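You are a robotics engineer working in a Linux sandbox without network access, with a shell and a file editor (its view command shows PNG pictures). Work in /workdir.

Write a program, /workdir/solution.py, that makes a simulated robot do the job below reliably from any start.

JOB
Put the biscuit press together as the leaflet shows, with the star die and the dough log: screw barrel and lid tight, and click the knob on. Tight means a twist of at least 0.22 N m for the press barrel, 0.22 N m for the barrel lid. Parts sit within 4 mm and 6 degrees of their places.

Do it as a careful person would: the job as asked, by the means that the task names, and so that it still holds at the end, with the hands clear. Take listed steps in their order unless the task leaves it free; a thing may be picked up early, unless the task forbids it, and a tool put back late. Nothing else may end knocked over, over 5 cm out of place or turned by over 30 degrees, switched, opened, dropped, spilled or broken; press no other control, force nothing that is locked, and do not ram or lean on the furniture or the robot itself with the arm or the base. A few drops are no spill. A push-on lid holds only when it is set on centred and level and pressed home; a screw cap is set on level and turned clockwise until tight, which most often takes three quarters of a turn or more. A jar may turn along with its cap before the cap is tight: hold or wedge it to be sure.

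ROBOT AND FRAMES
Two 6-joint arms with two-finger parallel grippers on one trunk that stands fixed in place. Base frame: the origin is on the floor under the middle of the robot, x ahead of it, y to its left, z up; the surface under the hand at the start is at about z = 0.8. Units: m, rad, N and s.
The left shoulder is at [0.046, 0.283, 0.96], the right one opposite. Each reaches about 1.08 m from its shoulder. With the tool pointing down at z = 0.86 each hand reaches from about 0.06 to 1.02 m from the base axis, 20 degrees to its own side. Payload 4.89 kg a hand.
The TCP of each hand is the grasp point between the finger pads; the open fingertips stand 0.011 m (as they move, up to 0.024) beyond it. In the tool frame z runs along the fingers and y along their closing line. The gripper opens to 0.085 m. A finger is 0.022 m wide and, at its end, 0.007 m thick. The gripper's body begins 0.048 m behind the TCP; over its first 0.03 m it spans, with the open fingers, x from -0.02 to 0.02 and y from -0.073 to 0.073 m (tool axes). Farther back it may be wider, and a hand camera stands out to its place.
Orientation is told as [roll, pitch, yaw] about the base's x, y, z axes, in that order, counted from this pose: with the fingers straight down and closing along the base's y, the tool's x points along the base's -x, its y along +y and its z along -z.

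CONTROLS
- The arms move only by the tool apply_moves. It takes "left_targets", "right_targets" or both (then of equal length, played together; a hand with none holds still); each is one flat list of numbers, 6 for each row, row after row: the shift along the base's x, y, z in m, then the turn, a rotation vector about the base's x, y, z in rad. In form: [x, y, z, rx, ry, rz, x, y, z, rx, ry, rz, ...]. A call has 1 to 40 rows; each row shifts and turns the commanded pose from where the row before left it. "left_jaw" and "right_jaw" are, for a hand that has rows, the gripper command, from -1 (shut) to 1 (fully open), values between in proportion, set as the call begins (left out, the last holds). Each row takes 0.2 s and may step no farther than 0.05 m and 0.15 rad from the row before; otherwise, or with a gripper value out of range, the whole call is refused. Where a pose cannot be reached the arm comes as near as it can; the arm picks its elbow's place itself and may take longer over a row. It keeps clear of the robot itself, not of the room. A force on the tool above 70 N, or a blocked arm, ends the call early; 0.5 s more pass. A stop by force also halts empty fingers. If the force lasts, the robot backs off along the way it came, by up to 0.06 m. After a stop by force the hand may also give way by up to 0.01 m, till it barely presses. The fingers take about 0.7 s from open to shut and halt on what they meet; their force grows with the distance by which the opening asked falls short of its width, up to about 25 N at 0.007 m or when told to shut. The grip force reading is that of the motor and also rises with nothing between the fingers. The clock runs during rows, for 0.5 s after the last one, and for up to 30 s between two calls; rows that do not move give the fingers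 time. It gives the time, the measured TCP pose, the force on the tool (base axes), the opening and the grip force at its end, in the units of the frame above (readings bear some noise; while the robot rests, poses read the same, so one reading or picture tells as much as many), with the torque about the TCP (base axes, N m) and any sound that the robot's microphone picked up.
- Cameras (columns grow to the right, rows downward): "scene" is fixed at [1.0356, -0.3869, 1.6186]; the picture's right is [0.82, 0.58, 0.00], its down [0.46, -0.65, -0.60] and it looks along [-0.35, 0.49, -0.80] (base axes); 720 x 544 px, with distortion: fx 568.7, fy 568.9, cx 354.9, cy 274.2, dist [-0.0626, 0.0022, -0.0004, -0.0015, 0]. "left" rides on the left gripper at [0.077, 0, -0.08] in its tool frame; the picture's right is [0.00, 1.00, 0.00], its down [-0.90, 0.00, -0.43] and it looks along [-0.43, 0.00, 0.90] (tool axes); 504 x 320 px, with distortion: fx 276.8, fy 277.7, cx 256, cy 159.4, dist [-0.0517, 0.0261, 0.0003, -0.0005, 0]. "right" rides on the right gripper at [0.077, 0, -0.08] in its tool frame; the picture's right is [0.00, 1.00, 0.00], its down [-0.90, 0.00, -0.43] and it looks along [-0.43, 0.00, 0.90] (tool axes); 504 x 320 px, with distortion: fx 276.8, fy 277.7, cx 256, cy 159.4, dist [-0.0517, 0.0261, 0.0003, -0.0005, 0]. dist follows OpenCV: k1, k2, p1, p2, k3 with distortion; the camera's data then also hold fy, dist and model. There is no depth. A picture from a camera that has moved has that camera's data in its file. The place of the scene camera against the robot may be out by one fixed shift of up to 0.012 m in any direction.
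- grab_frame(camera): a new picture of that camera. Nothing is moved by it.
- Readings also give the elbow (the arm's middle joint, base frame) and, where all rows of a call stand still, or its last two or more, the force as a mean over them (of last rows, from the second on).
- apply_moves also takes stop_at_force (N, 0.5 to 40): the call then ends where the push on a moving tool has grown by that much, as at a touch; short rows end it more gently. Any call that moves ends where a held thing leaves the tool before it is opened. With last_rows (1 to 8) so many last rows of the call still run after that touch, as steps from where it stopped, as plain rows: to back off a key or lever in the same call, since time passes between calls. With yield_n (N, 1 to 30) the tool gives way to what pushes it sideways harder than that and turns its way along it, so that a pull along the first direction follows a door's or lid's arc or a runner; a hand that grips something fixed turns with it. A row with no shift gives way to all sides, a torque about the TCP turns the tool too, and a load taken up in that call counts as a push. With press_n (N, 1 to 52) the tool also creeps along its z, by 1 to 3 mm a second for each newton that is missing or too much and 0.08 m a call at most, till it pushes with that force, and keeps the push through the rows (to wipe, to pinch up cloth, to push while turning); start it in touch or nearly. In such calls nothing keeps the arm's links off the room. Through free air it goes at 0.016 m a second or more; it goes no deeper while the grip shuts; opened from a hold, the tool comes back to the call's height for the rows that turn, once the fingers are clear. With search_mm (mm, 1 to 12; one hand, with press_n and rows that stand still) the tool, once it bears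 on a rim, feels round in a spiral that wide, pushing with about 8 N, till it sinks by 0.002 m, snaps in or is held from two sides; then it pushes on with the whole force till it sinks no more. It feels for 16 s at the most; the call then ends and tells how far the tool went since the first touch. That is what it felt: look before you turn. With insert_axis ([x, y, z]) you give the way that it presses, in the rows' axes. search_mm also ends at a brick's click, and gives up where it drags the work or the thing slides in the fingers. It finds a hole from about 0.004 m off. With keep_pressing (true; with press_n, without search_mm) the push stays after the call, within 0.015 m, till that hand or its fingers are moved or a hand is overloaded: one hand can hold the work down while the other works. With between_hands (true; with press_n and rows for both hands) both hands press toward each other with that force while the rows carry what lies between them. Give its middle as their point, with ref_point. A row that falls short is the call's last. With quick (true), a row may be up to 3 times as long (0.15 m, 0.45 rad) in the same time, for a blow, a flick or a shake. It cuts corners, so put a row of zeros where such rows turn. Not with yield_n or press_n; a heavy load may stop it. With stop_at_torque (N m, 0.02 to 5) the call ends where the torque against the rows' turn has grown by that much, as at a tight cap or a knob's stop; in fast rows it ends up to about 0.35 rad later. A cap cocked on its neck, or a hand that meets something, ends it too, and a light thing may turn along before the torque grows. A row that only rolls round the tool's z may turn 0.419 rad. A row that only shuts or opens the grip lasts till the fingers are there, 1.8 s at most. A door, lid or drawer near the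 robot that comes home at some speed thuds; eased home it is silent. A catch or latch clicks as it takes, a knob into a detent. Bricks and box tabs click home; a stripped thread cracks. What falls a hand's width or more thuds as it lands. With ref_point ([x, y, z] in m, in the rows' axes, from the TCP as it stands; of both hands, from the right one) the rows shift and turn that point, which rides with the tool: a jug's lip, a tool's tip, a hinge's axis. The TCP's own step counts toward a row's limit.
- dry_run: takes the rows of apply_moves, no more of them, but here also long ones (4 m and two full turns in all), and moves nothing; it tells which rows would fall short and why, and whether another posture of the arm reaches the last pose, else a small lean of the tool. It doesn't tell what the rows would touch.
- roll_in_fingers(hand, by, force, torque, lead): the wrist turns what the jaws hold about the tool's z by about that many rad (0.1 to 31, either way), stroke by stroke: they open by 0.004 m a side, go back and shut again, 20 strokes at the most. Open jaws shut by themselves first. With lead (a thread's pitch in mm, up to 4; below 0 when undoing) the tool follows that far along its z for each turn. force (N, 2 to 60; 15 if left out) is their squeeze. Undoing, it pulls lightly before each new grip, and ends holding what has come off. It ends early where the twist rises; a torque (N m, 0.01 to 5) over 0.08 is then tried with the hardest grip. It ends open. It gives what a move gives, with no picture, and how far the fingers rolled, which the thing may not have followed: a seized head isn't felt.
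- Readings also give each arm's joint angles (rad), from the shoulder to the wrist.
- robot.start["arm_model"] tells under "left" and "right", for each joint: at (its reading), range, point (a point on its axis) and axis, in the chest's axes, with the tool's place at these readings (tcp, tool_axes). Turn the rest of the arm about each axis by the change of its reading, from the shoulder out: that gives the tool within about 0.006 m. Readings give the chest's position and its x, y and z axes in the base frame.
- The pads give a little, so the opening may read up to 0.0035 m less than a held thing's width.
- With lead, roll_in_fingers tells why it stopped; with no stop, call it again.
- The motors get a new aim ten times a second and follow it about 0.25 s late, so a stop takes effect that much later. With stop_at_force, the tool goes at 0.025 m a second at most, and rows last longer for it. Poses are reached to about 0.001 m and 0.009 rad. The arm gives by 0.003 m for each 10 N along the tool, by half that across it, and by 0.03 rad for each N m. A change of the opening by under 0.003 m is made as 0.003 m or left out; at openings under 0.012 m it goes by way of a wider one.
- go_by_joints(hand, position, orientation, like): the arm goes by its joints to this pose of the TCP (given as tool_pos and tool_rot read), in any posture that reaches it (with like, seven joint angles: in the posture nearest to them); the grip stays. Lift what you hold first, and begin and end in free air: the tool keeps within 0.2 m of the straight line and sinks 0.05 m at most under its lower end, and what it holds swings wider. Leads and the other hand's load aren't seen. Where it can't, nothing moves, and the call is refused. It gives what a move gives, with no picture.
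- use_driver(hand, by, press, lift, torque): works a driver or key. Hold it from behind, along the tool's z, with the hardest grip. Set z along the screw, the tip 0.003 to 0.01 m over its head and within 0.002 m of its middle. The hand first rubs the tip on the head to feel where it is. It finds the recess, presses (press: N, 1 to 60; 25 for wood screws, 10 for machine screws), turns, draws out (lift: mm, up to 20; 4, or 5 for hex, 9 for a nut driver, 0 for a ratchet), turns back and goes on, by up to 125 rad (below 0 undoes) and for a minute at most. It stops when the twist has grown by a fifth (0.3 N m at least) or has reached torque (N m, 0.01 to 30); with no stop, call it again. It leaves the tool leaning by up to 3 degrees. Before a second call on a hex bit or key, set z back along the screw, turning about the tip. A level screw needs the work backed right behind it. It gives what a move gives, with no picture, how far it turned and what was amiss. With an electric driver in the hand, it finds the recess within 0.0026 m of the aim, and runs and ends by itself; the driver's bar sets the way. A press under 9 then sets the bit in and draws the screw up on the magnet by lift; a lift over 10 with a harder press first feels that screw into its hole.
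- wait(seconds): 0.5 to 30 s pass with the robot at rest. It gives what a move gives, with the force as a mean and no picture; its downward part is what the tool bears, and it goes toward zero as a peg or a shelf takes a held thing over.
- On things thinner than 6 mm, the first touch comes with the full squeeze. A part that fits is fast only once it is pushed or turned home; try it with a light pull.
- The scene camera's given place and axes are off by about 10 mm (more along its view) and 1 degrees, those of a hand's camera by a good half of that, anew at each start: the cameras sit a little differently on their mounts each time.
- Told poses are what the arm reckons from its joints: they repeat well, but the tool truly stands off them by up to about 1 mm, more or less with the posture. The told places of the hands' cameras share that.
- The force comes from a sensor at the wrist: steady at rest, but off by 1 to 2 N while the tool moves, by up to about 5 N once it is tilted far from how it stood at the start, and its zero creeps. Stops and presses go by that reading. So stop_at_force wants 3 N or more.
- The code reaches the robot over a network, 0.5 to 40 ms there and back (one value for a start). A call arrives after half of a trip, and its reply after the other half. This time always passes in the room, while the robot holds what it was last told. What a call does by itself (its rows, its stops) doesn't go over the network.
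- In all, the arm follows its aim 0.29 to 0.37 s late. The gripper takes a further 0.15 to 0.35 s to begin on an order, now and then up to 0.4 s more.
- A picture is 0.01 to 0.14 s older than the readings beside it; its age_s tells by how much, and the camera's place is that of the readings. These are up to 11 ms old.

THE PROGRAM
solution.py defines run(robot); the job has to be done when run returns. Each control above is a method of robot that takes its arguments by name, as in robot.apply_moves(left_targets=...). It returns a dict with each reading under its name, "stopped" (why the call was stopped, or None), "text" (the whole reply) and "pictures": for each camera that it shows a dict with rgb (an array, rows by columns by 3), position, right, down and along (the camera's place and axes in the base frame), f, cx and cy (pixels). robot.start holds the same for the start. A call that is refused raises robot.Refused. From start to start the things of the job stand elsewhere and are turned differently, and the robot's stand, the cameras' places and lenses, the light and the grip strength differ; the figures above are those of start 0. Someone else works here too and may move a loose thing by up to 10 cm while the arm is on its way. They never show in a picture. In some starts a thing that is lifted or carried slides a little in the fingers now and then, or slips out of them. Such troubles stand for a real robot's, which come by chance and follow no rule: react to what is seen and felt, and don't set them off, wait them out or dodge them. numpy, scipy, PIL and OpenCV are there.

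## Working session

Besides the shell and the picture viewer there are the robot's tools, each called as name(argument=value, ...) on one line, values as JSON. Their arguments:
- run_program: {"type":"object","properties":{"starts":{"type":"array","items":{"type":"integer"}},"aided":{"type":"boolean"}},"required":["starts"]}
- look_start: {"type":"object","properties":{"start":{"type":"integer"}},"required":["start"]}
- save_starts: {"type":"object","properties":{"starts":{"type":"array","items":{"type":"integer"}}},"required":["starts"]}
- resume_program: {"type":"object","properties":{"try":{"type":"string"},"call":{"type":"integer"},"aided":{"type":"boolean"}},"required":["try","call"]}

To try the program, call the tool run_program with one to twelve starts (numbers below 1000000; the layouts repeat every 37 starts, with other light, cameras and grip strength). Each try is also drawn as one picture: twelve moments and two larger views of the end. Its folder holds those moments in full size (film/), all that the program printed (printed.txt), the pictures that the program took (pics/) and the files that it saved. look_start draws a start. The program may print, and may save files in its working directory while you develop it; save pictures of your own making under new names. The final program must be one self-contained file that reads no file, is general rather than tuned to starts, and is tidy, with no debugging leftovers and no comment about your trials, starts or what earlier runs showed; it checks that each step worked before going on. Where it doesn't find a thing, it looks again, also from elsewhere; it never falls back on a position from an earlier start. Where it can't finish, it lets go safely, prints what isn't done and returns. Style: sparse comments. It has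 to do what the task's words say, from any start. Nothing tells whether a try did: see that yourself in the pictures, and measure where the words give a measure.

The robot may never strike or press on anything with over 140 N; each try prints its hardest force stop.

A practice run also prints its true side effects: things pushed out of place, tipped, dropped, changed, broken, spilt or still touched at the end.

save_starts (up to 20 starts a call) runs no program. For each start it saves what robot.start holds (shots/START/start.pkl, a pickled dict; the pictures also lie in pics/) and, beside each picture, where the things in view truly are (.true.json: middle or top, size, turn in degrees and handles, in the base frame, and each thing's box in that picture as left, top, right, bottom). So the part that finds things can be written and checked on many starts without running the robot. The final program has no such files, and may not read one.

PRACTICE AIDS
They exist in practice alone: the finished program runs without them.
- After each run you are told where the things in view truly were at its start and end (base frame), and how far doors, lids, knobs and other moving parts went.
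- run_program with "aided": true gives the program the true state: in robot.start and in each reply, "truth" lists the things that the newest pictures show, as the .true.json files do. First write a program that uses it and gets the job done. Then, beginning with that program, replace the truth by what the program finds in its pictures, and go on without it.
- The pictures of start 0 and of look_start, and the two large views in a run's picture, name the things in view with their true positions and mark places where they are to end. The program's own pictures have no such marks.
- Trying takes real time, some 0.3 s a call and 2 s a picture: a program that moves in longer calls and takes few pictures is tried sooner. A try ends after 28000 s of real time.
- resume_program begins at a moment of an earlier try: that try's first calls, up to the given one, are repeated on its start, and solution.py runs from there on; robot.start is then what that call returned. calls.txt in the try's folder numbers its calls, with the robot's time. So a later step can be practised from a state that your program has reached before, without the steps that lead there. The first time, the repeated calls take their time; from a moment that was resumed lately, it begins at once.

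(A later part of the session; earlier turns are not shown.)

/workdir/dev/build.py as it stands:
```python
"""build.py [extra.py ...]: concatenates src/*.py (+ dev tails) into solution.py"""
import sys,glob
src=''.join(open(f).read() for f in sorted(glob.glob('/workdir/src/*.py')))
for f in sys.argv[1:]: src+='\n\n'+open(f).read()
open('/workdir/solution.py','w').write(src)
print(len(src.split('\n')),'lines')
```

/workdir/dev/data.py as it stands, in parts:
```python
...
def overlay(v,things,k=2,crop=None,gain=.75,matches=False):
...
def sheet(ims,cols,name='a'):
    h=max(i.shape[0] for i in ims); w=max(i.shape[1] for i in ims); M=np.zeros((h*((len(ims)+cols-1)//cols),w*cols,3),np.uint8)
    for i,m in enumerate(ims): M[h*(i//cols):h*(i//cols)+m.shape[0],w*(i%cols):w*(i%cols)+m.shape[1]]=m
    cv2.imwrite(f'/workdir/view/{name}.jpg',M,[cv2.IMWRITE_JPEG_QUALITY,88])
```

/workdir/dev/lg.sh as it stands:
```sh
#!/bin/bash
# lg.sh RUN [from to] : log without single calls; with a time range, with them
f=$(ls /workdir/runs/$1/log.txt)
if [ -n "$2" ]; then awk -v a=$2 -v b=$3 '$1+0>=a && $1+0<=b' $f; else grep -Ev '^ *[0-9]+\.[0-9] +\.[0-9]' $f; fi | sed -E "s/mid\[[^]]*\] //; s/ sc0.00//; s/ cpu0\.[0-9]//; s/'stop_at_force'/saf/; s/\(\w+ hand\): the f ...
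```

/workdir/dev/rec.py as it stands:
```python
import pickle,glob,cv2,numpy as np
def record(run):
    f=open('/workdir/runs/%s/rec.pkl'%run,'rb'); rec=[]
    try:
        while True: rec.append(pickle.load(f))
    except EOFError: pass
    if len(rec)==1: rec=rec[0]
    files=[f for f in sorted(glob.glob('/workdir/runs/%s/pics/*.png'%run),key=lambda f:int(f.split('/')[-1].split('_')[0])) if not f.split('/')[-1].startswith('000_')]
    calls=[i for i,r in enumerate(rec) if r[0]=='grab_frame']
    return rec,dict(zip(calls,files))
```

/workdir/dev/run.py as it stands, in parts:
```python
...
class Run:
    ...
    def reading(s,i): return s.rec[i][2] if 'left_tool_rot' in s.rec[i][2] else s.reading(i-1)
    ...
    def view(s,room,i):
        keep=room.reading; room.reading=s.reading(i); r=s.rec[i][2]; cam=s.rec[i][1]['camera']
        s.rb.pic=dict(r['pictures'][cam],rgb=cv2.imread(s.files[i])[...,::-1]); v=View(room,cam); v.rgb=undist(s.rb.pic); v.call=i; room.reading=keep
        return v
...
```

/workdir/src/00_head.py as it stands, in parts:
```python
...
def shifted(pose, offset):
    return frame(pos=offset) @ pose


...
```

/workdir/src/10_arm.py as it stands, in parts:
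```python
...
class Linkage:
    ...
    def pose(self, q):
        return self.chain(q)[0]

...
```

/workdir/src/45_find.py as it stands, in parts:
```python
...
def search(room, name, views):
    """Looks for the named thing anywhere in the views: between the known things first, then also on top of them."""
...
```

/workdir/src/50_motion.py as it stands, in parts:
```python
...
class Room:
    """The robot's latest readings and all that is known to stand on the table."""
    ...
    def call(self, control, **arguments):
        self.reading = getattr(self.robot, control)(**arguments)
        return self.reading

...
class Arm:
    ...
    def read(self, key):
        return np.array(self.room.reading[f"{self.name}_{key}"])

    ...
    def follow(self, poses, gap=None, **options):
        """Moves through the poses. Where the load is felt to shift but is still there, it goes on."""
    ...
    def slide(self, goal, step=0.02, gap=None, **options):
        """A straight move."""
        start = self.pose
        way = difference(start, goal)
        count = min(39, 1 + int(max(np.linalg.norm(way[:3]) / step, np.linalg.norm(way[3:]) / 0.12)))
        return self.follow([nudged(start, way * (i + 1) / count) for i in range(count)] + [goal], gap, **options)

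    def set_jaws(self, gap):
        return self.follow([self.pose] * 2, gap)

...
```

```bash
cd /workdir; dev/lg.sh 028_start34 380 446 | cut -c1-190 | grep -v ' pic '; dev/lg.sh 028_start34 600 668 | cut -c1-190 | tail -9; cd dev; python3 - <<'E'
from run import *
R=Run('028_start34'); last=None
for i,(k,a,q) in enumerate(R.rec):
    if 'state' not in q: continue
    T=q['state']['truth']; s=str([(n,T[n]['centre'],T[n].get('tilt')) for n in ('stand','barrel','board') if n in T])
    if s!=last and q.get('time',0)>440: print(i,q.get('time'),s,q['state']['unknown'],list(q['state']['things'])[:6],q['state']['assembled'])
    last=s
E
```

```text
 383.2 .136 r 20 [776.7 -87.4 1001.3] F [3.2 1.6 1.6] g 58.0 
 387.9 .139 r 19 [359.8 -460.0 1239.5] F [0.1 0.2 1.2] g 58.0 
 387.9 < watch 3 views barrel tilt0.5 ERR[-0.0 -0.4 21.1] ttilt0 hold[-0.8 -0.2 83.9] lean0.8 sc0.14 cpu2.0
 387.9 < find_mouth [0.0 0.0] standERR[0.1 -0.5 -0.4] ttilt0 cpu2.0
 390.1 .140 l 2 [810.7 19.6 993.7] F [0.5 -0.6 -1.7] g 48.9 
 391.5 .141 l 2 {saf: 6} [810.6 19.9 985.3] F [-0.3 0.4 -2.9] g 48.9 ['stopped in row 2 
 392.6 .142 l 2 {saf: 6} [810.6 19.9 985.3] F [-0.9 0.5 -1.0] g 48.9 ['stopped in row 2 
 394.0 .143 l 3 [810.8 19.7 990.0] F [0.9 0.4 -1.3] g 48.9 
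 395.1 .144 l 2 {saf: 6} [810.6 20.0 985.2] F [2.1 -2.1 -0.9] g 48.9 
 396.4 .145 l 3 {saf: 6} [810.6 20.0 985.2] F [0.5 -0.2 1.1] g 48.9 ['stopped in row 3 
 397.5 .146 l 2 {saf: 6} [810.6 20.0 985.2] F [-0.2 0.3 1.6] g 48.9 ['stopped in row 2 
 398.9 .147 l 3 [810.8 19.7 990.4] F [1.1 -0.3 -1.8] g 48.9 
 400.1 .148 l 2 {saf: 6} [810.6 19.7 985.2] F [1.4 -0.3 0.4] g 48.4 ['stopped in row 2 
 401.2 .149 l 2 {saf: 6} [810.6 19.7 985.2] F [1.2 0.2 1.0] g 48.4 ['stopped in row 2 
 402.5 .150 l 3 [810.6 19.7 989.9] F [0.8 0.2 -1.6] g 48.4 
 403.6 .151 l 2 {saf: 6} [810.4 19.7 985.3] F [2.7 1.9 -1.4] g 48.4 
 404.8 .152 l 2 {saf: 6} [810.2 19.8 985.3] F [3.5 1.7 0.1] g 48.4 
 405.9 .153 l 2 {saf: 6} [810.1 19.8 985.3] F [5.1 3.0 1.6] g 48.4 
 407.1 .154 l 2 {saf: 6} [810.3 19.7 985.3] F [1.5 5.3 1.3] g 48.4 
 408.2 .155 l 2 {saf: 6} [810.3 19.6 985.3] F [3.4 6.4 3.1] g 48.4 
 409.3 .156 l 2 {saf: 6} [810.1 19.6 985.3] F [6.0 7.4 4.9] g 48.4 
 410.7 .157 l 3 {saf: 6} [810.1 19.6 985.3] F [4.1 6.7 10.2] g 48.4 
 411.9 .158 l 2 {saf: 6} [810.0 19.6 981.9] F [0.8 1.5 -5.3] g 48.1 ['stopped in row 2 
 413.2 .159 l 3 [810.4 19.5 982.1] F [-0.3 0.3 -18.6] g 48.1 
 414.4 .160 l 2 {saf: 6} [811.6 18.7 985.1] F [0.5 0.0 -19.7] g 48.1 
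 415.5 .161 l 2 {saf: 6} [810.8 18.6 984.8] F [1.2 0.1 -19.8] g 48.1 
 416.8 .162 l 3 {saf: 6} [810.8 18.2 982.5] F [0.4 -0.8 -16.9] g 48.1 
 418.0 .163 l 2 {saf: 6} [810.7 18.1 982.5] F [1.3 -2.3 -2.7] g 48.1 
 419.2 .164 l 2 {saf: 6} [810.7 18.1 982.5] F [1.4 -2.5 -2.5] g 48.1 
 420.3 .165 l 2 {saf: 6} [810.7 18.2 982.5] F [-0.2 -3.6 -0.6] g 48.1 
 421.4 .166 l 2 {saf: 6} [810.7 18.2 982.5] F [0.0 -3.6 -1.0] g 48.1 
 422.6 .167 l 2 {saf: 6} [810.7 18.2 982.5] F [2.3 -5.3 0.7] g 48.1 
 423.7 .168 l 2 {saf: 6} [810.7 18.2 982.5] F [2.1 -5.6 2.3] g 48.1 
 425.0 .169 l 6 {saf: 6} [810.8 18.2 982.5] F [-1.0 -3.6 -4.0] g 48.1 ['stopped in row 4 
 426.4 .170 l 3 [810.8 19.1 982.9] F [1.6 -3.2 -12.6] g 48.1 
 427.7 .171 l 3 [810.5 20.6 992.1] F [1.0 -0.6 -20.0] g 48.1 
 432.7 .173 r 20 [791.0 -83.5 1008.7] F [2.2 1.0 2.0] g 58.0 
 436.5 .175 r 13 [834.7 -71.2 1025.2] F [2.3 0.8 0.7] g 58.0 
 442.4 .178 r 25 [359.6 -460.4 1240.3] F [-0.5 0.1 0.8] g 58.0 
 442.4 < watch 3 views barrel tilt1.7 ERR[-1.0 -1.1 -1.0] ttilt0 hold[-2.1 -1.7 105.7] lean2.8 sc0.27 cpu1.7
 442.4 < find_mouth [0.0 0.0] standERR[0.1 -1.5 -7.4] ttilt0 cpu1.7
 444.6 .179 l 3 [812.8 19.6 1023.4] F [0.5 0.2 -0.5] g 22.9 ['stopped in row 3 (left hand): the held thing left the tool; the commanded pose is now the ']
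 444.6 ! insert the barrel has slipped out of the fingers
 444.6 ! assemble the barrel has slipped out of the fingers
 645.0 .238 l 14 [827.5 44.7 938.1] F [1.7 -0.3 1.8] g 0.0 
 645.0 .239 pic left
 650.2 .240 l 22 [807.9 17.5 983.3] F [-7.1 5.5 69.0] g 0.0 
 650.2 .241 pic left
 656.7 .242 l 28 [360.0 459.2 1199.4] F [1.4 -0.5 -0.3] g 0.0 
 663.6 .243 r 30 [815.2 12.2 950.3] F [12.1 -5.8 13.0] g 68.4 
 663.6 .244 pic right
 666.7 .245 r 22 [813.7 19.6 939.8] F [5.6 -0.3 0.3] g 59.3 ['stopped in row 10 (right hand): the held thing left the tool; the commanded pose is now th']
 666.7 ! survey the right arm was stopped on its way: stopped in row 10 (right hand): the held thing left the tool; the commanded pose is now the measured one
178 442.4 [('stand', [0.81, 0.021, 0.857], 0), ('barrel', [0.81, 0.021, 0.931], 0), ('board', [0.84, 0.02, 0.806], 0)] 0.8 ['board', 'leaflet', 'stand', 'flower die', 'collar', 'lid'] {'die': 72}
179 444.6 [('stand', [0.812, 0.02, 0.849], 0), ('barrel', [0.812, 0.02, 0.924], 0), ('board', [0.84, 0.02, 0.806], 0)] 0.8 ['board', 'leaflet', 'stand', 'flower die', 'collar', 'lid'] {'die': 72}
234 636.0 [('stand', [0.811, -0.017, 0.849], 0), ('barrel', [0.811, -0.017, 0.924], 0), ('board', [0.839, -0.017, 0.806], 0)] 0.8 ['board', 'leaflet', 'stand', 'die', 'flower die', 'collar'] {'die': 72}
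236 641.3 [('stand', [0.829, -0.018, 0.865], 22), ('barrel', [0.856, -0.018, 0.934], 22), ('board', [0.839, -0.017, 0.806], 0)] 0.8 ['board', 'leaflet', 'stand', 'die', 'flower die', 'collar'] {'die': 72}
238 645.0 [('stand', [0.814, -0.016, 0.849], 0), ('barrel', [0.814, -0.016, 0.923], 0), ('board', [0.839, -0.017, 0.806], 0)] 0.8 ['board', 'leaflet', 'stand', 'die', 'flower die', 'collar'] {'die': 72}
243 663.6 [('stand', [0.81, -0.009, 0.85], 0), ('barrel', [0.81, -0.009, 0.922], 0), ('board', [0.835, -0.011, 0.806], 0)] 0.8 ['board', 'leaflet', 'stand', 'die', 'flower die', 'collar'] {'die': 72}
245 666.7 [('stand', [0.783, -0.001, 0.852], 3), ('barrel', [0.779, -0.001, 0.925], 3), ('board', [0.81, -0.003, 0.806], 0)] 0.8 ['board', 'leaflet', 'stand', 'die', 'flower die', 'collar'] {'die': 72}
246 673.5 [('stand', [0.786, -0.002, 0.849], 0), ('barrel', [0.786, -0.002, 0.922], 0), ('board', [0.81, -0.003, 0.806], 0)] 0.8 ['board', 'leaflet', 'stand', 'die', 'flower die', 'collar'] {'die': 72}
301 869.9 [('stand', [0.785, -0.021, 0.853], 4), ('barrel', [0.784, -0.026, 0.926], 4), ('board', [0.81, -0.018, 0.806], 0)] 0.8 ['board', 'leaflet', 'stand', 'die', 'flower die', 'collar'] {'die': 72}
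303 875.1 [('stand', [0.783, -0.049, 0.85], 0), ('barrel', [0.783, -0.05, 0.922], 1), ('board', [0.81, -0.018, 0.806], 0)] 0.8 ['board', 'leaflet', 'stand', 'die', 'flower die', 'collar'] {'die': 72}
305 879.6 [('stand', [0.783, -0.049, 0.849], 0), ('barrel', [0.783, -0.049, 0.921], 0), ('board', [0.81, -0.018, 0.806], 0)] 0.8 ['board', 'leaflet', 'stand', 'die', 'flower die', 'collar'] {'die': 72}
312 901.1 [('stand', [0.777, -0.045, 0.849], 0), ('barrel', [0.777, -0.045, 0.922], 0), ('board', [0.81, -0.018, 0.806], 0)] 0.8 ['board', 'leaflet', 'stand', 'die', 'flower die', 'collar'] {'die': 72}
316 907.2 [('stand', [0.774, -0.043, 0.849], 0), ('barrel', [0.774, -0.043, 0.922], 0), ('board', [0.807, -0.016, 0.806], 0)] 0.8 ['board', 'leaflet', 'stand', 'die', 'flower die', 'collar'] {'die': 72}
318 913.9 [('stand', [0.773, -0.044, 0.849], 0), ('barrel', [0.773, -0.044, 0.922], 0), ('board', [0.807, -0.016, 0.806], 0)] 0.8 ['board', 'leaflet', 'stand', 'die', 'flower die', 'collar'] {'die': 72}
351 1044.0 [('stand', [0.772, -0.071, 0.85], 0), ('barrel', [0.772, -0.071, 0.922], 0), ('board', [0.807, -0.018, 0.806], 0)] 0.8 ['board', 'leaflet', 'stand', 'die', 'flower die', 'collar'] {'die': 72}
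353 1049.2 [('stand', [0.764, -0.089, 0.849], 0), ('barrel', [0.764, -0.089, 0.921], 0), ('board', [0.807, -0.018, 0.806], 0)] 0.8 ['board', 'leaflet', 'stand', 'die', 'flower die', 'collar'] {'die': 72}
357 1063.8 [('stand', [0.765, -0.09, 0.852], 3), ('barrel', [0.766, -0.094, 0.923], 3), ('board', [0.807, -0.018, 0.806], 0)] 0.8 ['board', 'leaflet', 'stand', 'die', 'flower die', 'collar'] {'die': 72}
359 1070.7 [('stand', [0.764, -0.089, 0.849], 0), ('barrel', [0.764, -0.089, 0.921], 0), ('board', [0.807, -0.018, 0.806], 0)] 0.8 ['board', 'leaflet', 'stand', 'die', 'flower die', 'collar'] {'die': 72}
360 1076.8 [('stand', [0.764, -0.089, 0.849], 0), ('barrel', [0.764, -0.089, 0.92], 0), ('board', [0.807, -0.018, 0.806], 0)] 0.8 ['board', 'leaflet', 'stand', 'die', 'flower die', 'collar'] {'die': 72}
362 1082.0 [('stand', [0.764, -0.088, 0.849], 0), ('barrel', [0.764, -0.088, 0.922], 0), ('board', [0.807, -0.018, 0.806], 0)] 0.8 ['board', 'leaflet', 'stand', 'die', 'flower die', 'collar'] {'die': 72}
371 1111.4 [('stand', [0.762, -0.088, 0.849], 0), ('barrel', [0.762, -0.088, 0.923], 0), ('board', [0.807, -0.018, 0.806], 0)] 0.8 ['board', 'leaflet', 'stand', 'die', 'flower die', 'collar'] {'die': 72}
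435 1334.3 [('stand', [0.764, -0.107, 0.853], 3), ('barrel', [0.765, -0.111, 0.926], 3), ('board', [0.807, -0.018, 0.806], 0)] 0.8 ['board', 'leaflet', 'stand', 'die', 'flower die', 'collar'] {'die': 72}
437 1339.6 [('stand', [0.78, -0.119, 0.853], 5), ('barrel', [0.786, -0.117, 0.927], 5), ('board', [0.819, -0.024, 0.806], 0)] 0.8 ['board', 'leaflet', 'stand', 'die', 'flower die', 'collar'] {'die': 72}
439 1341.2 [('stand', [0.779, -0.12, 0.849], 0), ('barrel', [0.779, -0.12, 0.923], 0), ('board', [0.82, -0.024, 0.806], 0)] 0.8 ['board', 'leaflet', 'stand', 'die', 'flower die', 'collar'] {'die': 72}
```

```bash
cd /workdir; dev/lg.sh 028_start34 330 384 | cut -c1-190 | tail -24; cd dev; python3 - <<'E'
from run import *
R=Run('028_start34'); ims=[]
for c in (135,137,138):
    if c not in R.files: continue
    room=R.room(140); room.reading=R.reading(139); t=room.arms[0].carried; v=R.view(room,c)
    ims.append(overlay(v,[t],2,(t.middle,150)))
    print(c,R.rec[c][1],t.middle,R.rec[c][2]['state']['truth']['barrel'], R.room(c).arms[0].load.pose[:3,3])
sheet(ims,3)
E
```

```text
 345.3 .117 l 10 [810.1 20.1 985.1] F [1.6 -2.1 -2.0] g 48.9 
 345.3 .118 pic left
 351.4 .119 r 25 [834.3 -72.0 1027.4] F [2.1 0.4 0.9] g 58.0 
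 351.4 .120 pic right
 356.6 .121 r 20 [777.8 -87.0 1001.7] F [2.5 1.6 1.3] g 58.0 
 356.6 .122 pic right
 356.6 .123 pic left
 361.3 .124 r 19 [359.5 -459.9 1239.8] F [-0.8 0.4 0.8] g 58.0 
 361.3 < watch 3 views barrel tilt0.2 ERR[-0.1 -0.2 25.0] ttilt0 hold[-0.6 -0.3 80.0] lean0.6 sc0.14 cpu1.8
 361.3 < find_mouth [0.0 0.0] standERR[0.1 -0.5 -0.4] ttilt0 cpu1.8
 363.4 .125 l 2 [810.3 19.8 990.7] F [1.0 0.3 -2.0] g 48.9 
 364.6 .126 l 2 {saf: 6} [810.2 20.0 985.0] F [0.4 0.0 -1.6] g 48.9 ['stopped in row 2 
 365.7 .127 l 3 {saf: 6} [810.2 20.0 985.0] F [0.7 0.0 0.7] g 48.9 ['stopped in row 2 
 367.0 .128 l 3 [810.0 20.0 989.7] F [0.5 -0.4 -2.3] g 48.9 
 368.2 .129 l 2 {saf: 6} [810.3 19.9 985.0] F [0.0 -0.2 -2.9] g 48.9 ['stopped in row 2 
 369.3 .130 l 3 {saf: 6} [810.3 19.9 985.0] F [0.2 -0.2 -0.6] g 48.9 ['stopped in row 2 
 370.6 .131 l 3 [810.2 19.8 990.1] F [0.4 -0.2 -1.5] g 48.9 
 371.8 .132 l 2 [810.2 19.8 990.0] F [0.5 -0.3 -1.5] g 48.9 
 371.8 .133 pic left
 377.9 .134 r 25 [834.2 -71.8 1027.3] F [1.6 0.4 1.9] g 58.0 
 377.9 .135 pic right
 383.2 .136 r 20 [776.7 -87.4 1001.3] F [3.2 1.6 1.6] g 58.0 
 383.2 .137 pic right
 383.2 .138 pic left
135 {'camera': 'right'} [0.80996654 0.0195748  0.94996194] {'name': 'press barrel', 'centre': [0.81, 0.02, 0.929], 'size': [0.064, 0.064, 0.088], 'yaw': 69.0, 'tilt': 0, 'foot_top_z': [0.885, 0.973]} [-0.00061226 -0.00030061  0.07999171]
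137 {'camera': 'right'} [0.80996654 0.0195748  0.94996194] {'name': 'press barrel', 'centre': [0.81, 0.02, 0.929], 'size': [0.064, 0.064, 0.088], 'yaw': 69.0, 'tilt': 0, 'foot_top_z': [0.885, 0.973]} [-0.00061226 -0.00030061  0.07999171]
138 {'camera': 'left'} [0.80996654 0.0195748  0.94996194] {'name': 'press barrel', 'centre': [0.81, 0.02, 0.929], 'size': [0.064, 0.064, 0.088], 'yaw': 69.0, 'tilt': 0, 'foot_top_z': [0.885, 0.973]} [-0.00061226 -0.00030061  0.07999171]
```

View /workdir/view/a.jpg

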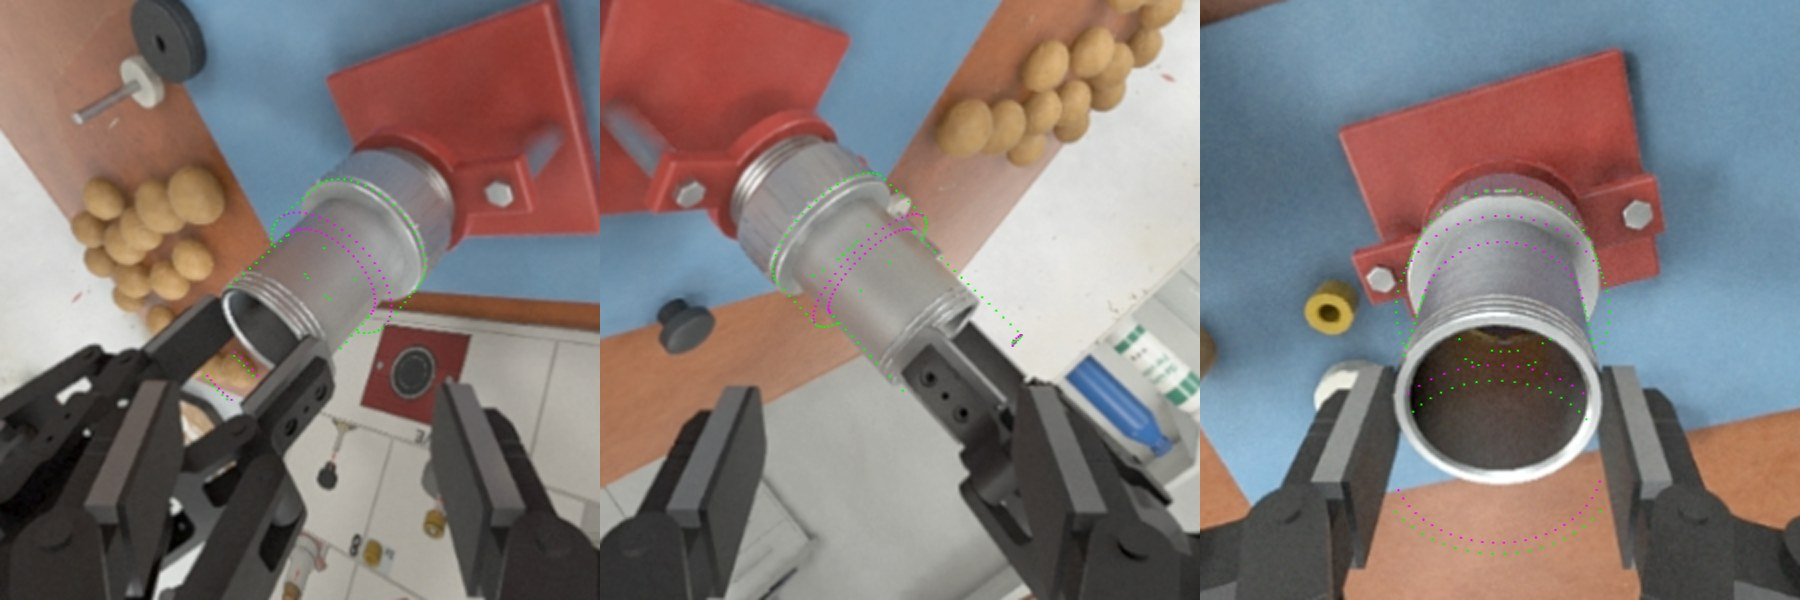

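```bash
cd /workdir; grep -E -A4 "jaw': -0\.(03|0[4-9]|1[4-9]|2[0-9])[0-9]*\}" runs/028_start16/log.txt | grep -v ' pic ' | awk '$1>660 && $1<1150' | cut -c1-175 | head -34; cd dev; python3 - <<'E'
from run import *
R=Run('028_start16'); last=None
for i,(k,a,q) in enumerate(R.rec):
    if 'state' not in q: continue
    T=q['state']['truth']; s=str([(T[n]['centre'],T[n].get('tilt'),T[n]['size']) for n in ('log',) if n in T])
    if s!=last and 680<q.get('time',0)<1100: print(i,q.get('time'),s)
    last=s
E
```

```text
 662.6    .215 r 2 {'right_jaw': -0.059} [810.5 -225.1 870.0] F [0.4 0.1 0.5] g 40.5 
 663.8    .216 r 1 {'right_jaw': -0.176} [810.5 -225.1 870.1] F [0.4 0.2 0.8] g 35.7 
 666.8    .218 r 2 {'right_jaw': -0.059} [810.5 -225.0 870.1] F [0.3 0.2 0.2] g 40.5 
 668.8    .219 r 1 {'right_jaw': -0.176} [810.5 -224.8 870.7] F [0.3 0.0 0.0] g 35.4 ['stopped in row 1 (right hand): the held thing left the tool; the commanded pose is now t
 672.1    .221 r 5  [810.4 -226.1 909.6] F [0.6 0.5 -1.0] g 35.4 
 672.1   < pick  cpu0.3
 672.1   > insert 
 893.0    .291 r 2 {'right_jaw': -0.087} [829.5 -158.2 868.7] F [0.5 -0.3 0.6] g 39.1 
 895.1    .292 r 1 {'right_jaw': -0.205} [829.5 -158.3 869.2] F [0.5 -0.3 1.2] g 34.7 ['stopped in row 1 (right hand): the held thing left the tool; the commanded pose is now 
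 898.4    .294 r 2 {'right_jaw': -0.115} [829.5 -158.3 869.2] F [0.2 -0.4 0.7] g 37.7 
 899.8    .295 r 1 {'right_jaw': -0.233} [829.5 -158.4 869.7] F [0.5 0.1 1.4] g 33.3 
 902.6    .297 r 2 {'right_jaw': -0.115} [829.5 -158.4 869.7] F [0.7 0.1 0.8] g 38.1 
 905.0    .298 r 1 {'right_jaw': -0.233} [829.1 -158.4 869.9] F [0.4 -0.2 0.8] g 33.3 ['stopped in row 1 (right hand): the held thing left the tool; the commanded pose is now 
 907.7    .300 r 2 {'right_jaw': -0.144} [829.2 -158.4 869.9] F [0.4 0.0 0.8] g 36.4 
 909.0    .301 r 1 {'right_jaw': -0.261} [829.2 -158.4 870.3] F [0.0 -0.1 0.9] g 32.0 
 912.3    .303 r 5  [829.3 -158.3 910.3] F [0.0 0.4 0.0] g 32.0 
 912.3   < pick  cpu0.4
 912.3   > insert 
291 893.0 [([0.832, -0.157, 0.837], 0, [0.039, 0.039, 0.05])]
303 912.3 [([0.832, -0.157, 0.877], 0, [0.039, 0.039, 0.05])]
305 916.8 [([0.836, -0.047, 0.999], 1, [0.039, 0.039, 0.05])]
314 934.6 [([0.837, -0.047, 0.998], 3, [0.039, 0.039, 0.05])]
323 952.0 [([0.838, -0.047, 0.998], 4, [0.039, 0.039, 0.05])]
332 971.3 [([0.837, -0.046, 0.999], 4, [0.039, 0.039, 0.05])]
333 972.6 [([0.837, -0.046, 0.989], 4, [0.039, 0.039, 0.05])]
334 973.9 [([0.838, -0.046, 0.987], 4, [0.039, 0.039, 0.05])]
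335 976.7 [([0.838, -0.046, 0.981], 4, [0.039, 0.039, 0.05])]
336 979.0 [([0.838, -0.046, 0.961], 4, [0.039, 0.039, 0.05])]
337 980.9 [([0.838, -0.046, 0.956], 4, [0.039, 0.039, 0.05])]
346 1003.3 [([0.834, -0.044, 0.921], 0, [0.039, 0.039, 0.05])]
```

```bash
cd /workdir; dev/lg.sh 028_start15 190 440 | grep -E 'watch|mouth|plan_move|pick|stopped' | cut -c1-150 | head -32; cat runs/02[678]*/log.txt | grep '< watch' | sed -E 's/.*views ([a-z]+) .*ERR\[[-0-9.]+ [-0-9.]+ ([-0-9.]+)\].* sc([0-9.]+) cpu.*/\1 \3 \2/' | sort | awk '{a[$1]=a[$1]" "$2; } END{for(k in a) print k, a[k]}' | cut -c1-200;  cat runs/02[678]*/log.txt | grep -B1 '< stands_on_press True' >/dev/null; python3 - <<'E'
import re,glob,collections
S=collections.defaultdict(list)
for f in glob.glob('/workdir/runs/02[678]*/log.txt'):
    best=0
    for l in open(f):
        if '> stands_on' in l: n=l.split()[-1]; best=0
        if '= stands_on' in l: best=max(best,float(re.search(r'agree([0-9.]+)',l)[1]))
        if '< stands_on' in l: S[n,'True' in l].append(best)
for k,v in sorted(S.items()): print(k,len(v),sorted(v)[:4],max(v))
E
```

```text
 190.1 < plan_move cost3.73 right tilt23 open62 lean0 hold[0.0 0.0 26.3] cpu17.2
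 190.1 > pick die
 213.8 = pick die tilt23.8 sc0.63 ERR[0.7 -1.2 -1.4] ttilt23 agree0.72 
 218.0 = pick die tilt24.2 sc0.63 ERR[0.7 -1.2 -1.2] ttilt23 agree0.65 
 222.0 < pick 
 243.5 < watch 3 views die tilt0.9 ERR[-0.7 0.4 0.9] ttilt2 hold[1.6 0.5 25.3] lean-1.6 sc0.40 cpu1.8
 243.5 < find_mouth [0.0 0.0] standERR[0.3 -0.7 -0.5] ttilt0 cpu1.8
 249.4 .76 r 10 {saf: 3} [711.1 -30.5 913.0] F [-0.5 0.8 -0.4] g 45.1 ['stopped in row 5 
 254.6 .80 r 10 {saf: 3} [711.1 -30.7 912.6] F [0.3 -0.4 -2.3] g 45.1 ['stopped in row 6 
 273.6 < watch 3 views die tilt1.0 ERR[-0.2 0.5 -0.3] ttilt3 hold[0.9 0.7 25.6] lean-0.8 sc0.42 cpu1.9
 273.6 < find_mouth [0.0 0.0] standERR[0.3 -0.7 -0.5] ttilt0 cpu1.9
 279.6 .93 r 10 {saf: 3} [711.3 -31.0 913.2] F [-0.3 -0.1 -0.4] g 45.1 ['stopped in row 6 
 286.3 .98 r 10 {saf: 3} [711.3 -30.7 911.6] F [0.0 -0.1 -0.5] g 45.1 ['stopped in row 8 
 293.7 .104 r 10 {saf: 3} [710.4 -30.6 911.7] F [0.8 0.0 -0.7] g 45.1 ['stopped in row 7 
 304.5 .113 r 10 {saf: 3} [710.2 -31.0 911.6] F [0.2 0.0 -0.3] g 45.1 ['stopped in row 8 
 314.4 .122 r 10 {saf: 3} [711.7 -32.3 914.5] F [0.5 -0.3 -0.2] g 45.1 ['stopped in row 4 
 333.2 < watch 3 views die tilt3.0 ERR[-0.0 -0.0 -0.1] ttilt2 hold[0.7 -0.1 26.7] lean2.0 sc0.41 cpu1.7
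 333.2 < find_mouth [0.0 0.0] standERR[0.3 -0.7 -0.5] ttilt0 cpu1.7
 352.1 < watch 3 views die tilt0.5 ERR[0.1 -0.4 -0.8] ttilt2 hold[1.2 0.2 26.2] lean1.4 sc0.46 cpu1.8
 352.1 < find_mouth [0.0 0.0] standERR[0.3 -0.7 -0.5] ttilt0 cpu1.8
 358.0 .143 r 10 {saf: 3} [712.3 -30.1 913.4] F [0.9 -0.1 -2.1] g 45.1 ['stopped in row 6 
 376.7 < watch 3 views die tilt0.3 ERR[-0.5 -0.3 0.3] ttilt1 hold[1.1 0.0 26.2] lean1.6 sc0.47 cpu1.5
 376.7 < find_mouth [0.0 0.0] standERR[0.3 -0.7 -0.5] ttilt0 cpu1.5
 382.3 .156 r 10 {saf: 3} [714.0 -30.0 914.3] F [0.2 -0.7 -0.5] g 45.1 ['stopped in row 5 
 388.6 .161 r 10 {saf: 3} [713.2 -28.9 914.1] F [0.4 -0.2 -0.4] g 45.1 ['stopped in row 6 
 398.7 .170 r 10 {saf: 3} [712.3 -27.4 914.2] F [1.0 -0.6 -0.3] g 45.1 ['stopped in row 5 
 404.1 .174 r 10 {saf: 3} [711.2 -29.1 913.0] F [1.9 -0.4 -0.4] g 45.1 ['stopped in row 6 
 414.4 .183 r 10 {saf: 3} [710.3 -29.7 912.9] F [1.4 -0.9 0.0] g 45.1 ['stopped in row 6 
 419.9 .187 r 10 {saf: 3} [710.9 -30.4 912.7] F [2.2 1.7 -0.5] g 45.1 ['stopped in row 7 
 429.2 .195 r 10 {saf: 3} [711.8 -31.1 913.6] F [0.5 1.1 -1.1] g 45.1 ['stopped in row 6 
 436.2 .201 r 10 {saf: 3} [713.1 -31.2 914.3] F [0.7 -0.1 0.0] g 45.1 ['stopped in row 5 
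log  0.17 0.18 0.20 0.22 0.30 0.32 0.34 0.37 0.38 0.39 0.39 0.39 0.39 0.40 0.41 0.42 0.43 0.43 0.45 0.45 0.45 0.45 0.46 0.46 0.46 0.48 0.48 0.48 0.49 0.49 0.49 0.50 0.51 0.51 0.52 0.59 0.63 0.67
barrel  0.14 0.14 0.27 0.31 0.31 0.34 0.34 0.35 0.35 0.35 0.36 0.37 0.37 0.38 0.39 0.39 0.39 0.39 0.40 0.40 0.40 0.40 0.41 0.42 0.42 0.42 0.42 0.43 0.44 0.46 0.46 0.47 0.47
lid  0.39 0.41 0.42 0.42 0.43 0.44 0.44 0.46 0.46 0.46 0.47 0.48 0.49 0.50 0.52 0.52
die  0.36 0.40 0.41 0.41 0.42 0.43 0.43 0.44 0.45 0.45 0.46 0.46 0.46 0.47 0.47 0.47 0.47 0.48 0.49 0.51 0.52 0.53 0.54 0.54 0.54 0.65
piston  0.53 0.53 0.53 0.56 0.56 0.56 0.58 0.58 0.59 0.61 0.61 0.61 0.62 0.62 0.62 0.63 0.65 0.65
knob  0.47 0.50 0.54 0.56 0.59 0.60 0.60 0.62 0.63 0.63 0.64 0.64 0.65 0.67 0.71 0.71 0.72
collar  0.44 0.48 0.52 0.52 0.52 0.53 0.53 0.53 0.53 0.54 0.55 0.56 0.58 0.58 0.59 0.59 0.63
('barrel', False) 1 [0.02] 0.02
('barrel', True) 32 [0.49, 0.5, 0.51, 0.52] 0.65
('collar', True) 16 [0.48, 0.51, 0.57, 0.58] 0.66
('die', False) 4 [0.03, 0.03, 0.03, 0.03] 0.03
('die', True) 17 [0.5, 0.54, 0.56, 0.58] 0.63
('knob', True) 32 [0.49, 0.54, 0.54, 0.55] 0.68
('lid', True) 32 [0.39, 0.42, 0.43, 0.43] 0.56
('log', True) 16 [0.28, 0.29, 0.32, 0.35] 0.44
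('piston', True) 16 [0.34, 0.37, 0.39, 0.39] 0.48
```

```bash
cd /workdir; for f in runs/02[1-5]*/jaw.txt; do echo "# $f"; cut -c1-420 $f | head -7; done; sed -n 12,30p dev/x_jaw.py; cd dev; cat > t10.py <<'E'
from run import *
import os,sys
for d in sorted(glob.glob('/workdir/runs/%s_*'%sys.argv[1])):
    if not os.path.exists(d+'/rec.pkl'): continue
    try: R=Run(os.path.basename(d))
    except Exception: continue
    out=[]
    for i,(k,a,q) in enumerate(R.rec):
        if k=='wait':
            _,a1,q1=R.rec[i-1]; h='left' if 'left_jaw' in a1 else 'right'; ask=(a1[h+'_jaw']+1)*42.5; p=R.rec[i-2][2]
            out.append('%s%.1f>%.1f:%.1f/%.1f/%.1fN/%.1fs%s'%(h[0],p[h+'_finger_gap']*1e3,ask,q1[h+'_finger_gap']*1e3,q[h+'_finger_gap']*1e3,q[h+'_gripper_force'],q1['time']-p['time'],'L' if q1['stopped'] or q['stopped'] else ''))
    print(d[14:],*out)
E
python3 t10.py '02[678]'
```

```text
# runs/022_start8/jaw.txt
0.0375 still 44.4 1.40:37.6/0.7 2.50:37.6/0.5 3.50:37.6/0.7 4.50:37.6/1.0
0.0375 still 44.4 1.60:38.0/0.2 2.60:38.0/0.0 3.60:38.0/0.5 4.60:38.0/0.2
0.0375 still 43.6 1.20:36.4/2.4 2.20:36.4/1.7 3.20:36.4/1.3 4.30:36.4/1.4
0.0375 still 44.0 1.40:37.6/0.2 2.50:37.6/0.8 3.50:37.6/0.5 4.50:37.6/1.1
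0.0375 still 44.4 1.50:37.6/0.7 2.50:37.6/0.7 3.50:37.6/0.7 4.50:37.6/0.9
0.0375 still 44.8 1.40:38.0/0.1 2.40:38.0/0.5 3.40:38.0/0.8 4.50:38.0/0.4
0.0375 still 44.0 1.40:36.4/2.3 2.40:36.4/1.4 3.50:36.4/1.4 4.50:36.4/0.7
# runs/023_start8/jaw.txt
g 0.036 off 0 [0.9, (888, 0.6, ''), (882, 2.6, ''), (880, 2.0, 'S'), (878, 2.5, 'S')] gap 0.0368 1.2 ([624, -101, 835], 0)
    [-0.5, ([624, -101, 837], 0), ([624, -101, 837], 0), 0.0, 0.0364, ([624, -101, 837], 0), 0.1, 0.0364, ([624, -101, 837], 0)]
g 0.035 off 0 [1.0, (888, 1.2, ''), (882, 2.3, ''), (881, 1.6, 'S'), (880, 1.3, 'S')] gap 0.036 1.4 ([623, -101, 835], 0)
    [-0.3, ([623, -101, 837], 0), ([623, -101, 837], 0), 0.0, 0.0352, ([623, -101, 837], 0), 0.0, 0.0352, ([623, -101, 837], 0)]
g 0.035 off 0.0015 [1.1, (888, 0.4, ''), (882, 2.3, ''), (880, 1.8, 'S'), (880, 2.0, 'S')] gap 0.0356 1.2 ([623, -100, 835], 1)
    [0.4, ([623, -100, 837], 0), ([623, -100, 837], 0), 0.0, 0.0352, ([623, -100, 837], 0), 0.1, 0.0352, ([623, -100, 837], 0)]
g 0.035 off -0.0015 [0.8, (888, 1.5, ''), (882, 2.4, ''), (881, 3.0, 'S'), (880, 1.5, 'S')] gap 0.036 1.3 ([623, -100, 835], 0)
# runs/024_start8/jaw.txt

 0.042 0.0355
36.0/1.8>36.0/2.1 35.6/1.7>35.6/1.9 36.0/2.0>36.0/1.2 35.6/1.8>35.6/2.0 36.0/1.6>36.0/1.8 35.6/2.4>35.6/1.5 36.0/1.2>36.0/1.2 35.2/3.6>35.2/2.4L 35.2/1.6>35.2/2.1 35.2/1.8>35.2/2.3 35.2/2.3>35.2/1.7 35.2/2.1>35.2/2.7 35.6/1.2>36.0/1.8 36.4/2.1>34.4/2.9 35.2/2.4>35.2/2.0 35.6/1.9>36.0/2.3 36.0/1.1>36.0/1.7 35.2/1.9>35.2/2.9 35.2/1.9>35.2/2.9 35.6/1.1>35.6/2.0 36.0/1.1>36.0/0.7 35.6/2.2>35.6/1.9 36.0/1.4>36.0/1.5 35.2/
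 0.05 0.035
33.6/1.7>33.6/1.5L 33.6/2.2>33.6/1.7 28.4/10.7>35.2/0.0L 35.6/0.9>35.6/0.3 35.6/1.3>35.6/0.3 34.8/1.0>35.2/0.6 35.2/0.5>35.2/0.4 35.6/0.8>35.6/0.3 35.6/0.5>35.6/0.6 36.0/0.8>35.6/0.3 34.8/0.5>35.2/0.6 35.2/0.7>35.2/0.9 35.6/0.7>35.6/0.6 35.6/0.5>35.6/0.3 34.8/0.5>34.8/0.6 35.2/0.8>35.2/0.8 35.2/0.7>35.6/0.8 35.6/0.9>35.6/1.1 34.8/0.3>35.2/0.8 35.2/0.8>35.2/1.0 35.6/1.1>35.6/0.7 35.6/0.6>35.6/0.3 34.8/0.4>35.2/0.7 35.
# runs/025_start8/jaw.txt
  hold ['36.4/1.4', 0, 0, 0, 0, '36.4/1.3']
  hold ['36.0/1.5', -1, 0, 0, 0, '36.0/1.0']
  hold ['37.2/0.3', -1, -1, -1, -1, '37.2/1.1']
0.0408 0.0368 mean [41.04 36.81  1.52  1.  ] sd [0.28 0.71 2.05 0.62] last10 [40.92 37.    0.77  0.71] ['1:36.0/1.5>36.0/1.3', '2:37.2/1.4>37.2/0.8L', '4:36.0/0.9>36.0/1.3', '5:47.2/0.7>39.2/3.1L', '7:36.0/1.9>36.0/1.2', '10:36.0/1.9>36.0/2.2', '11:36.0/1.3>36.0/1.7', '14:36.0/1.8>36.0/1.3', '16:30.8/12.3>37.2/0.0L', '27:35.6/1.1>35.6/1.4']
  hold ['36.0/0.5', 0, 0, 0, 0, '36.0/0.8']
  hold ['36.4/1.1', 0, 0, 0, 0, '36.4/0.3']
  hold ['36.4/0.9', 0, 0, 0, -1, '36.8/0.7']
            r.set_jaws(.047); r.slide(home); r.set_jaws(pre); p=r.gap
            r.follow([shifted(home,Z*.0006)],g); a=st(); g1=r.gap; f1=float(r.read('gripper_force'))
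            r.follow([shifted(home,Z*.0006*(k%2)) for k in range(5)])
            out.append((p*1000,r.gap*1000,f1,float(r.read('gripper_force'))))
            if 'L' in a+st() or abs(g1-r.gap)>.0005 or r.gap<g-.0006: odd.append('%d:%s>%s'%(i,a,st()))
            if i in (0,1,2):
                r.slide(shifted(home,Z*.012),.01); o=[st(),z()]
                for _ in range(2): room.call('wait',seconds=20); o+=[z()]
                r.slide(shifted(home,Z*.04),.04); r.slide(shifted(home,Z*.012),.04); o+=[z(),st()]
                r.slide(shifted(home,Z*.001*max(-z(),0)),.005); print('  hold',o,file=f)
        out=np.array(out); print(pre,g,'mean',out.mean(0).round(2),'sd',out.std(0).round(2),'last10',out[-10:].mean(0).round(2),odd,file=f,flush=True)
    r.set_jaws(.055)
026_start1 r42.1>36.8:37.1/37.1/1.0N/1.2s
026_start10
026_start11 r42.0>36.8:37.5/37.2/0.6N/1.5s l42.3>36.8:36.0/36.0/1.7N/1.2s
026_start12
026_start13
026_start3 r42.0>36.8:37.2/36.7/1.1N/3.0s
026_start4 r42.4>36.8:36.0/36.4/1.5N/1.5s
026_start5 r42.5>36.8:37.2/36.7/1.0N/2.2sL r40.8>35.8:36.5/36.5/1.0N/1.4s r41.3>35.8:36.0/36.0/1.4N/1.4s
026_start6
026_start7 r42.3>36.8:36.0/36.0/1.6N/1.4s
026_start8 l42.0>36.8:37.2/37.2/0.3N/1.4s r42.4>36.8:36.0/36.0/1.4N/1.7s
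026_start9
027_start6 l41.7>36.2:35.9/35.9/1.1N/1.5s l41.3>36.2:36.7/36.7/1.0N/1.3s l42.1>36.2:36.3/36.3/1.5N/1.3s
028_start12 l41.2>36.2:36.0/36.0/1.3N/1.3s
028_start15 r41.3>36.2:36.4/36.4/0.2N/1.9sL r40.0>35.0:35.5/35.5/1.1N/1.8sL r39.1>33.8:33.6/33.6/2.2N/1.5s
028_start16 r41.1>36.2:36.7/36.7/0.8N/1.4s r41.5>36.2:36.0/36.4/0.4N/2.0sL r40.5>35.0:35.7/35.7/0.7N/1.2s r40.5>35.0:35.4/35.4/0.9N/2.0sL r39.1>33.8:34.7/34.7/2.3N/2.1sL r37.7>32.6:33.3/33.3/4.0N/1.4s r38.1>32.6:33.3/33.3/0.9N/2.4sL r36.4>31.4:32.0/32.0/2.0N/1.3s
028_start17 r41.2>36.2:36.4/36.4/1.2N/1.1s
028_start18 r41.2>36.2:36.8/36.8/1.1N/1.1s r41.6>36.2:35.6/35.6/1.8N/1.5s
028_start19 l41.2>36.2:36.8/36.8/0.8N/1.3s l41.6>36.2:36.0/36.0/1.2N/1.1s
028_start20 r42.0>36.2:36.4/36.4/1.2N/1.2s
028_start34
028_start9 l41.2>36.2:36.0/36.0/1.2N/1.9sL l40.0>35.0:34.7/34.7/1.5N/1.5s
```

```bash
cd /workdir; grep -n -E '^ *6[45][0-9]\.[0-9] +\.2[01]' runs/028_start16/log.txt | cut -c1-110 | head -8; cat > dev/x_jaw.py <<'E'
def run(robot):
    import pickle,time
    robot.start=dict(robot.wait(seconds=.5),**{k:v for k,v in pickle.load(open('/workdir/shots/16/start.pkl','rb')).items() if k=='arm_model'})
    room=Room(robot); l,r=room.arms; f=open('jaw.txt','w'); home=r.pose
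    def st(): return '%.1f/%.1f%s'%(r.gap*1000,r.read('gripper_force'),'L' if room.reading['stopped'] else '')
    def series(tag,base,pre,g,row,n,**o):
        out=[]
        for i in range(n):
            r.follow([r.pose]*2,pre); r.slide(shifted(base,Z*row)); t=room.reading['time']
            r.follow([shifted(r.pose,-Z*row)],g,**o); a='%.1fs:'%(room.reading['time']-t)+st()
            room.call('wait',seconds=1); out.append(a+'>'+st())
        print(tag,pre,g,row,*out,file=f,flush=True)
    r.set_jaws(.05); up=shifted(home,Z*.05); r.slide(up)
    series('air',up,.0412,.0362,.0005,12); series('air',up,.0412,.0362,.002,12)
    r.set_jaws(.05); r.slide(home)
    series('log',home,.0412,.0362,.002,24)
    series('log',home,.0412,.0362,.0005,12)
    r.set_jaws(.045); t=room.reading['time']
    q=room.call('roll_in_fingers',hand='right',by=-.1,force=3,lead=-1); print(q['time']-t,st(),q['text'][-400:],file=f)
    r.set_jaws(.055)
E
python3 dev/build.py dev/x_jaw.py
```

```text
280: 645.2    .201 r 24 {'right_jaw': 0.294} [776.5 -241.7 919.6] F [-0.3 -0.1 0.2] g 55.1 
281: 645.2    .202 pic right
282: 646.8    .203 r 4 {'right_jaw': 0.294} [809.4 -225.5 909.5] F [-0.5 -0.2 0.4] g 55.1 
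283: 646.8    .204 pic right
285: 648.0    .205 r 2  [810.8 -225.2 898.1] F [0.5 -0.2 0.8] g 55.1 
286: 650.0    .206 r 4 {'stop_at_force': 6} [810.6 -225.4 871.4] F [-0.1 0.0 0.2] g 55.1 
287: 651.3    .207 r 3 {'stop_at_force': 6} [810.5 -225.2 869.5] F [0.2 -0.1 -0.1] g 55.1 
288: 651.3    .208 pic right
1804 lines
```

resume_program(try="028_start16", call=208)

```text
start 16: the program ran to its end; ended at 1004 s after 248 calls; force stops 0; side effects: bp dough broken; picture: runs/029_start16/film.png
truly, at the start (base frame, m): biscuit press stand middle [0.835, -0.046, 0.849], turned -178.0 degrees; star die middle [0.695, -0.099, 0.818], turned -74.0 degrees; chilled dough log middle [0.807, -0.226, 0.837], turned -171.0 degrees; press piston middle [0.821, 0.188, 0.849], turned -147.0 degrees; stop collar middle [0.877, -0.236, 0.82], turned 155.0 degrees; press barrel middle [0.706, 0.145, 0.842], turned -135.0 degrees; barrel lid middle [0.832, 0.101, 0.82], turned -176.0 degrees; press knob middle [0.923, 0.086, 0.826], turned 66.0 degrees; dough block middle [0.574, 0.259, 0.811]; dough block middle [0.479, 0.242, 0.811]; press leaflet middle [0.525, -0.04, 0.933], turned 90.0 degrees; scale tare key middle [0.484, -0.49, 0.865], slid to -0.0 (shut 0.0, open 0.002); rough dough lump middle [0.48, 0.325, 0.814]; dough ball middle [0.678, 0.343, 0.817]; dough ball middle [0.753, 0.255, 0.82]; weighing scale middle [0.612, -0.45, 0.858], turned -90.0 degrees
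truly, at the end (base frame, m): biscuit press stand middle [0.836, -0.045, 0.849], turned 179.0 degrees; star die middle [0.835, -0.045, 0.89], turned -72.0 degrees; chilled dough log middle [0.807, -0.226, 0.837], turned -161.0 degrees; press piston middle [0.821, 0.188, 0.849], turned -147.0 degrees; stop collar middle [0.877, -0.236, 0.82], turned 155.0 degrees; press barrel middle [0.836, -0.045, 0.918], turned 94.0 degrees; barrel lid middle [0.832, 0.101, 0.82], turned -176.0 degrees; press knob middle [0.923, 0.086, 0.826], turned 66.0 degrees; flower die middle [0.735, -0.212, 0.818], turned 92.0 degrees; ribbon die middle [0.878, -0.143, 0.818], turned 92.0 degrees; small blue board middle [0.814, -0.03, 0.806], turned 92.0 degrees; weighing scale middle [0.612, -0.45, 0.858], turned -90.0 degrees; wooden biscuit press middle [0.885, -0.505, 0.843], turned -90.0 degrees; press leaflet middle [0.525, -0.04, 0.933], turned 90.0 degrees; scale tare key middle [0.484, -0.49, 0.865], slid to -0.0 (shut 0.0, open 0.002); dough ball middle [0.485, 0.48, 0.818]
truly, parts that move: scale tare key slides from 0 (shut) to 2 (open) mm: -0 at the start, -0 to -0 on the way, -0 at the end; scale power key slides from 0 (shut) to 2 (open) mm: -0 at the start, -0 to -0 on the way, -0 at the end
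```

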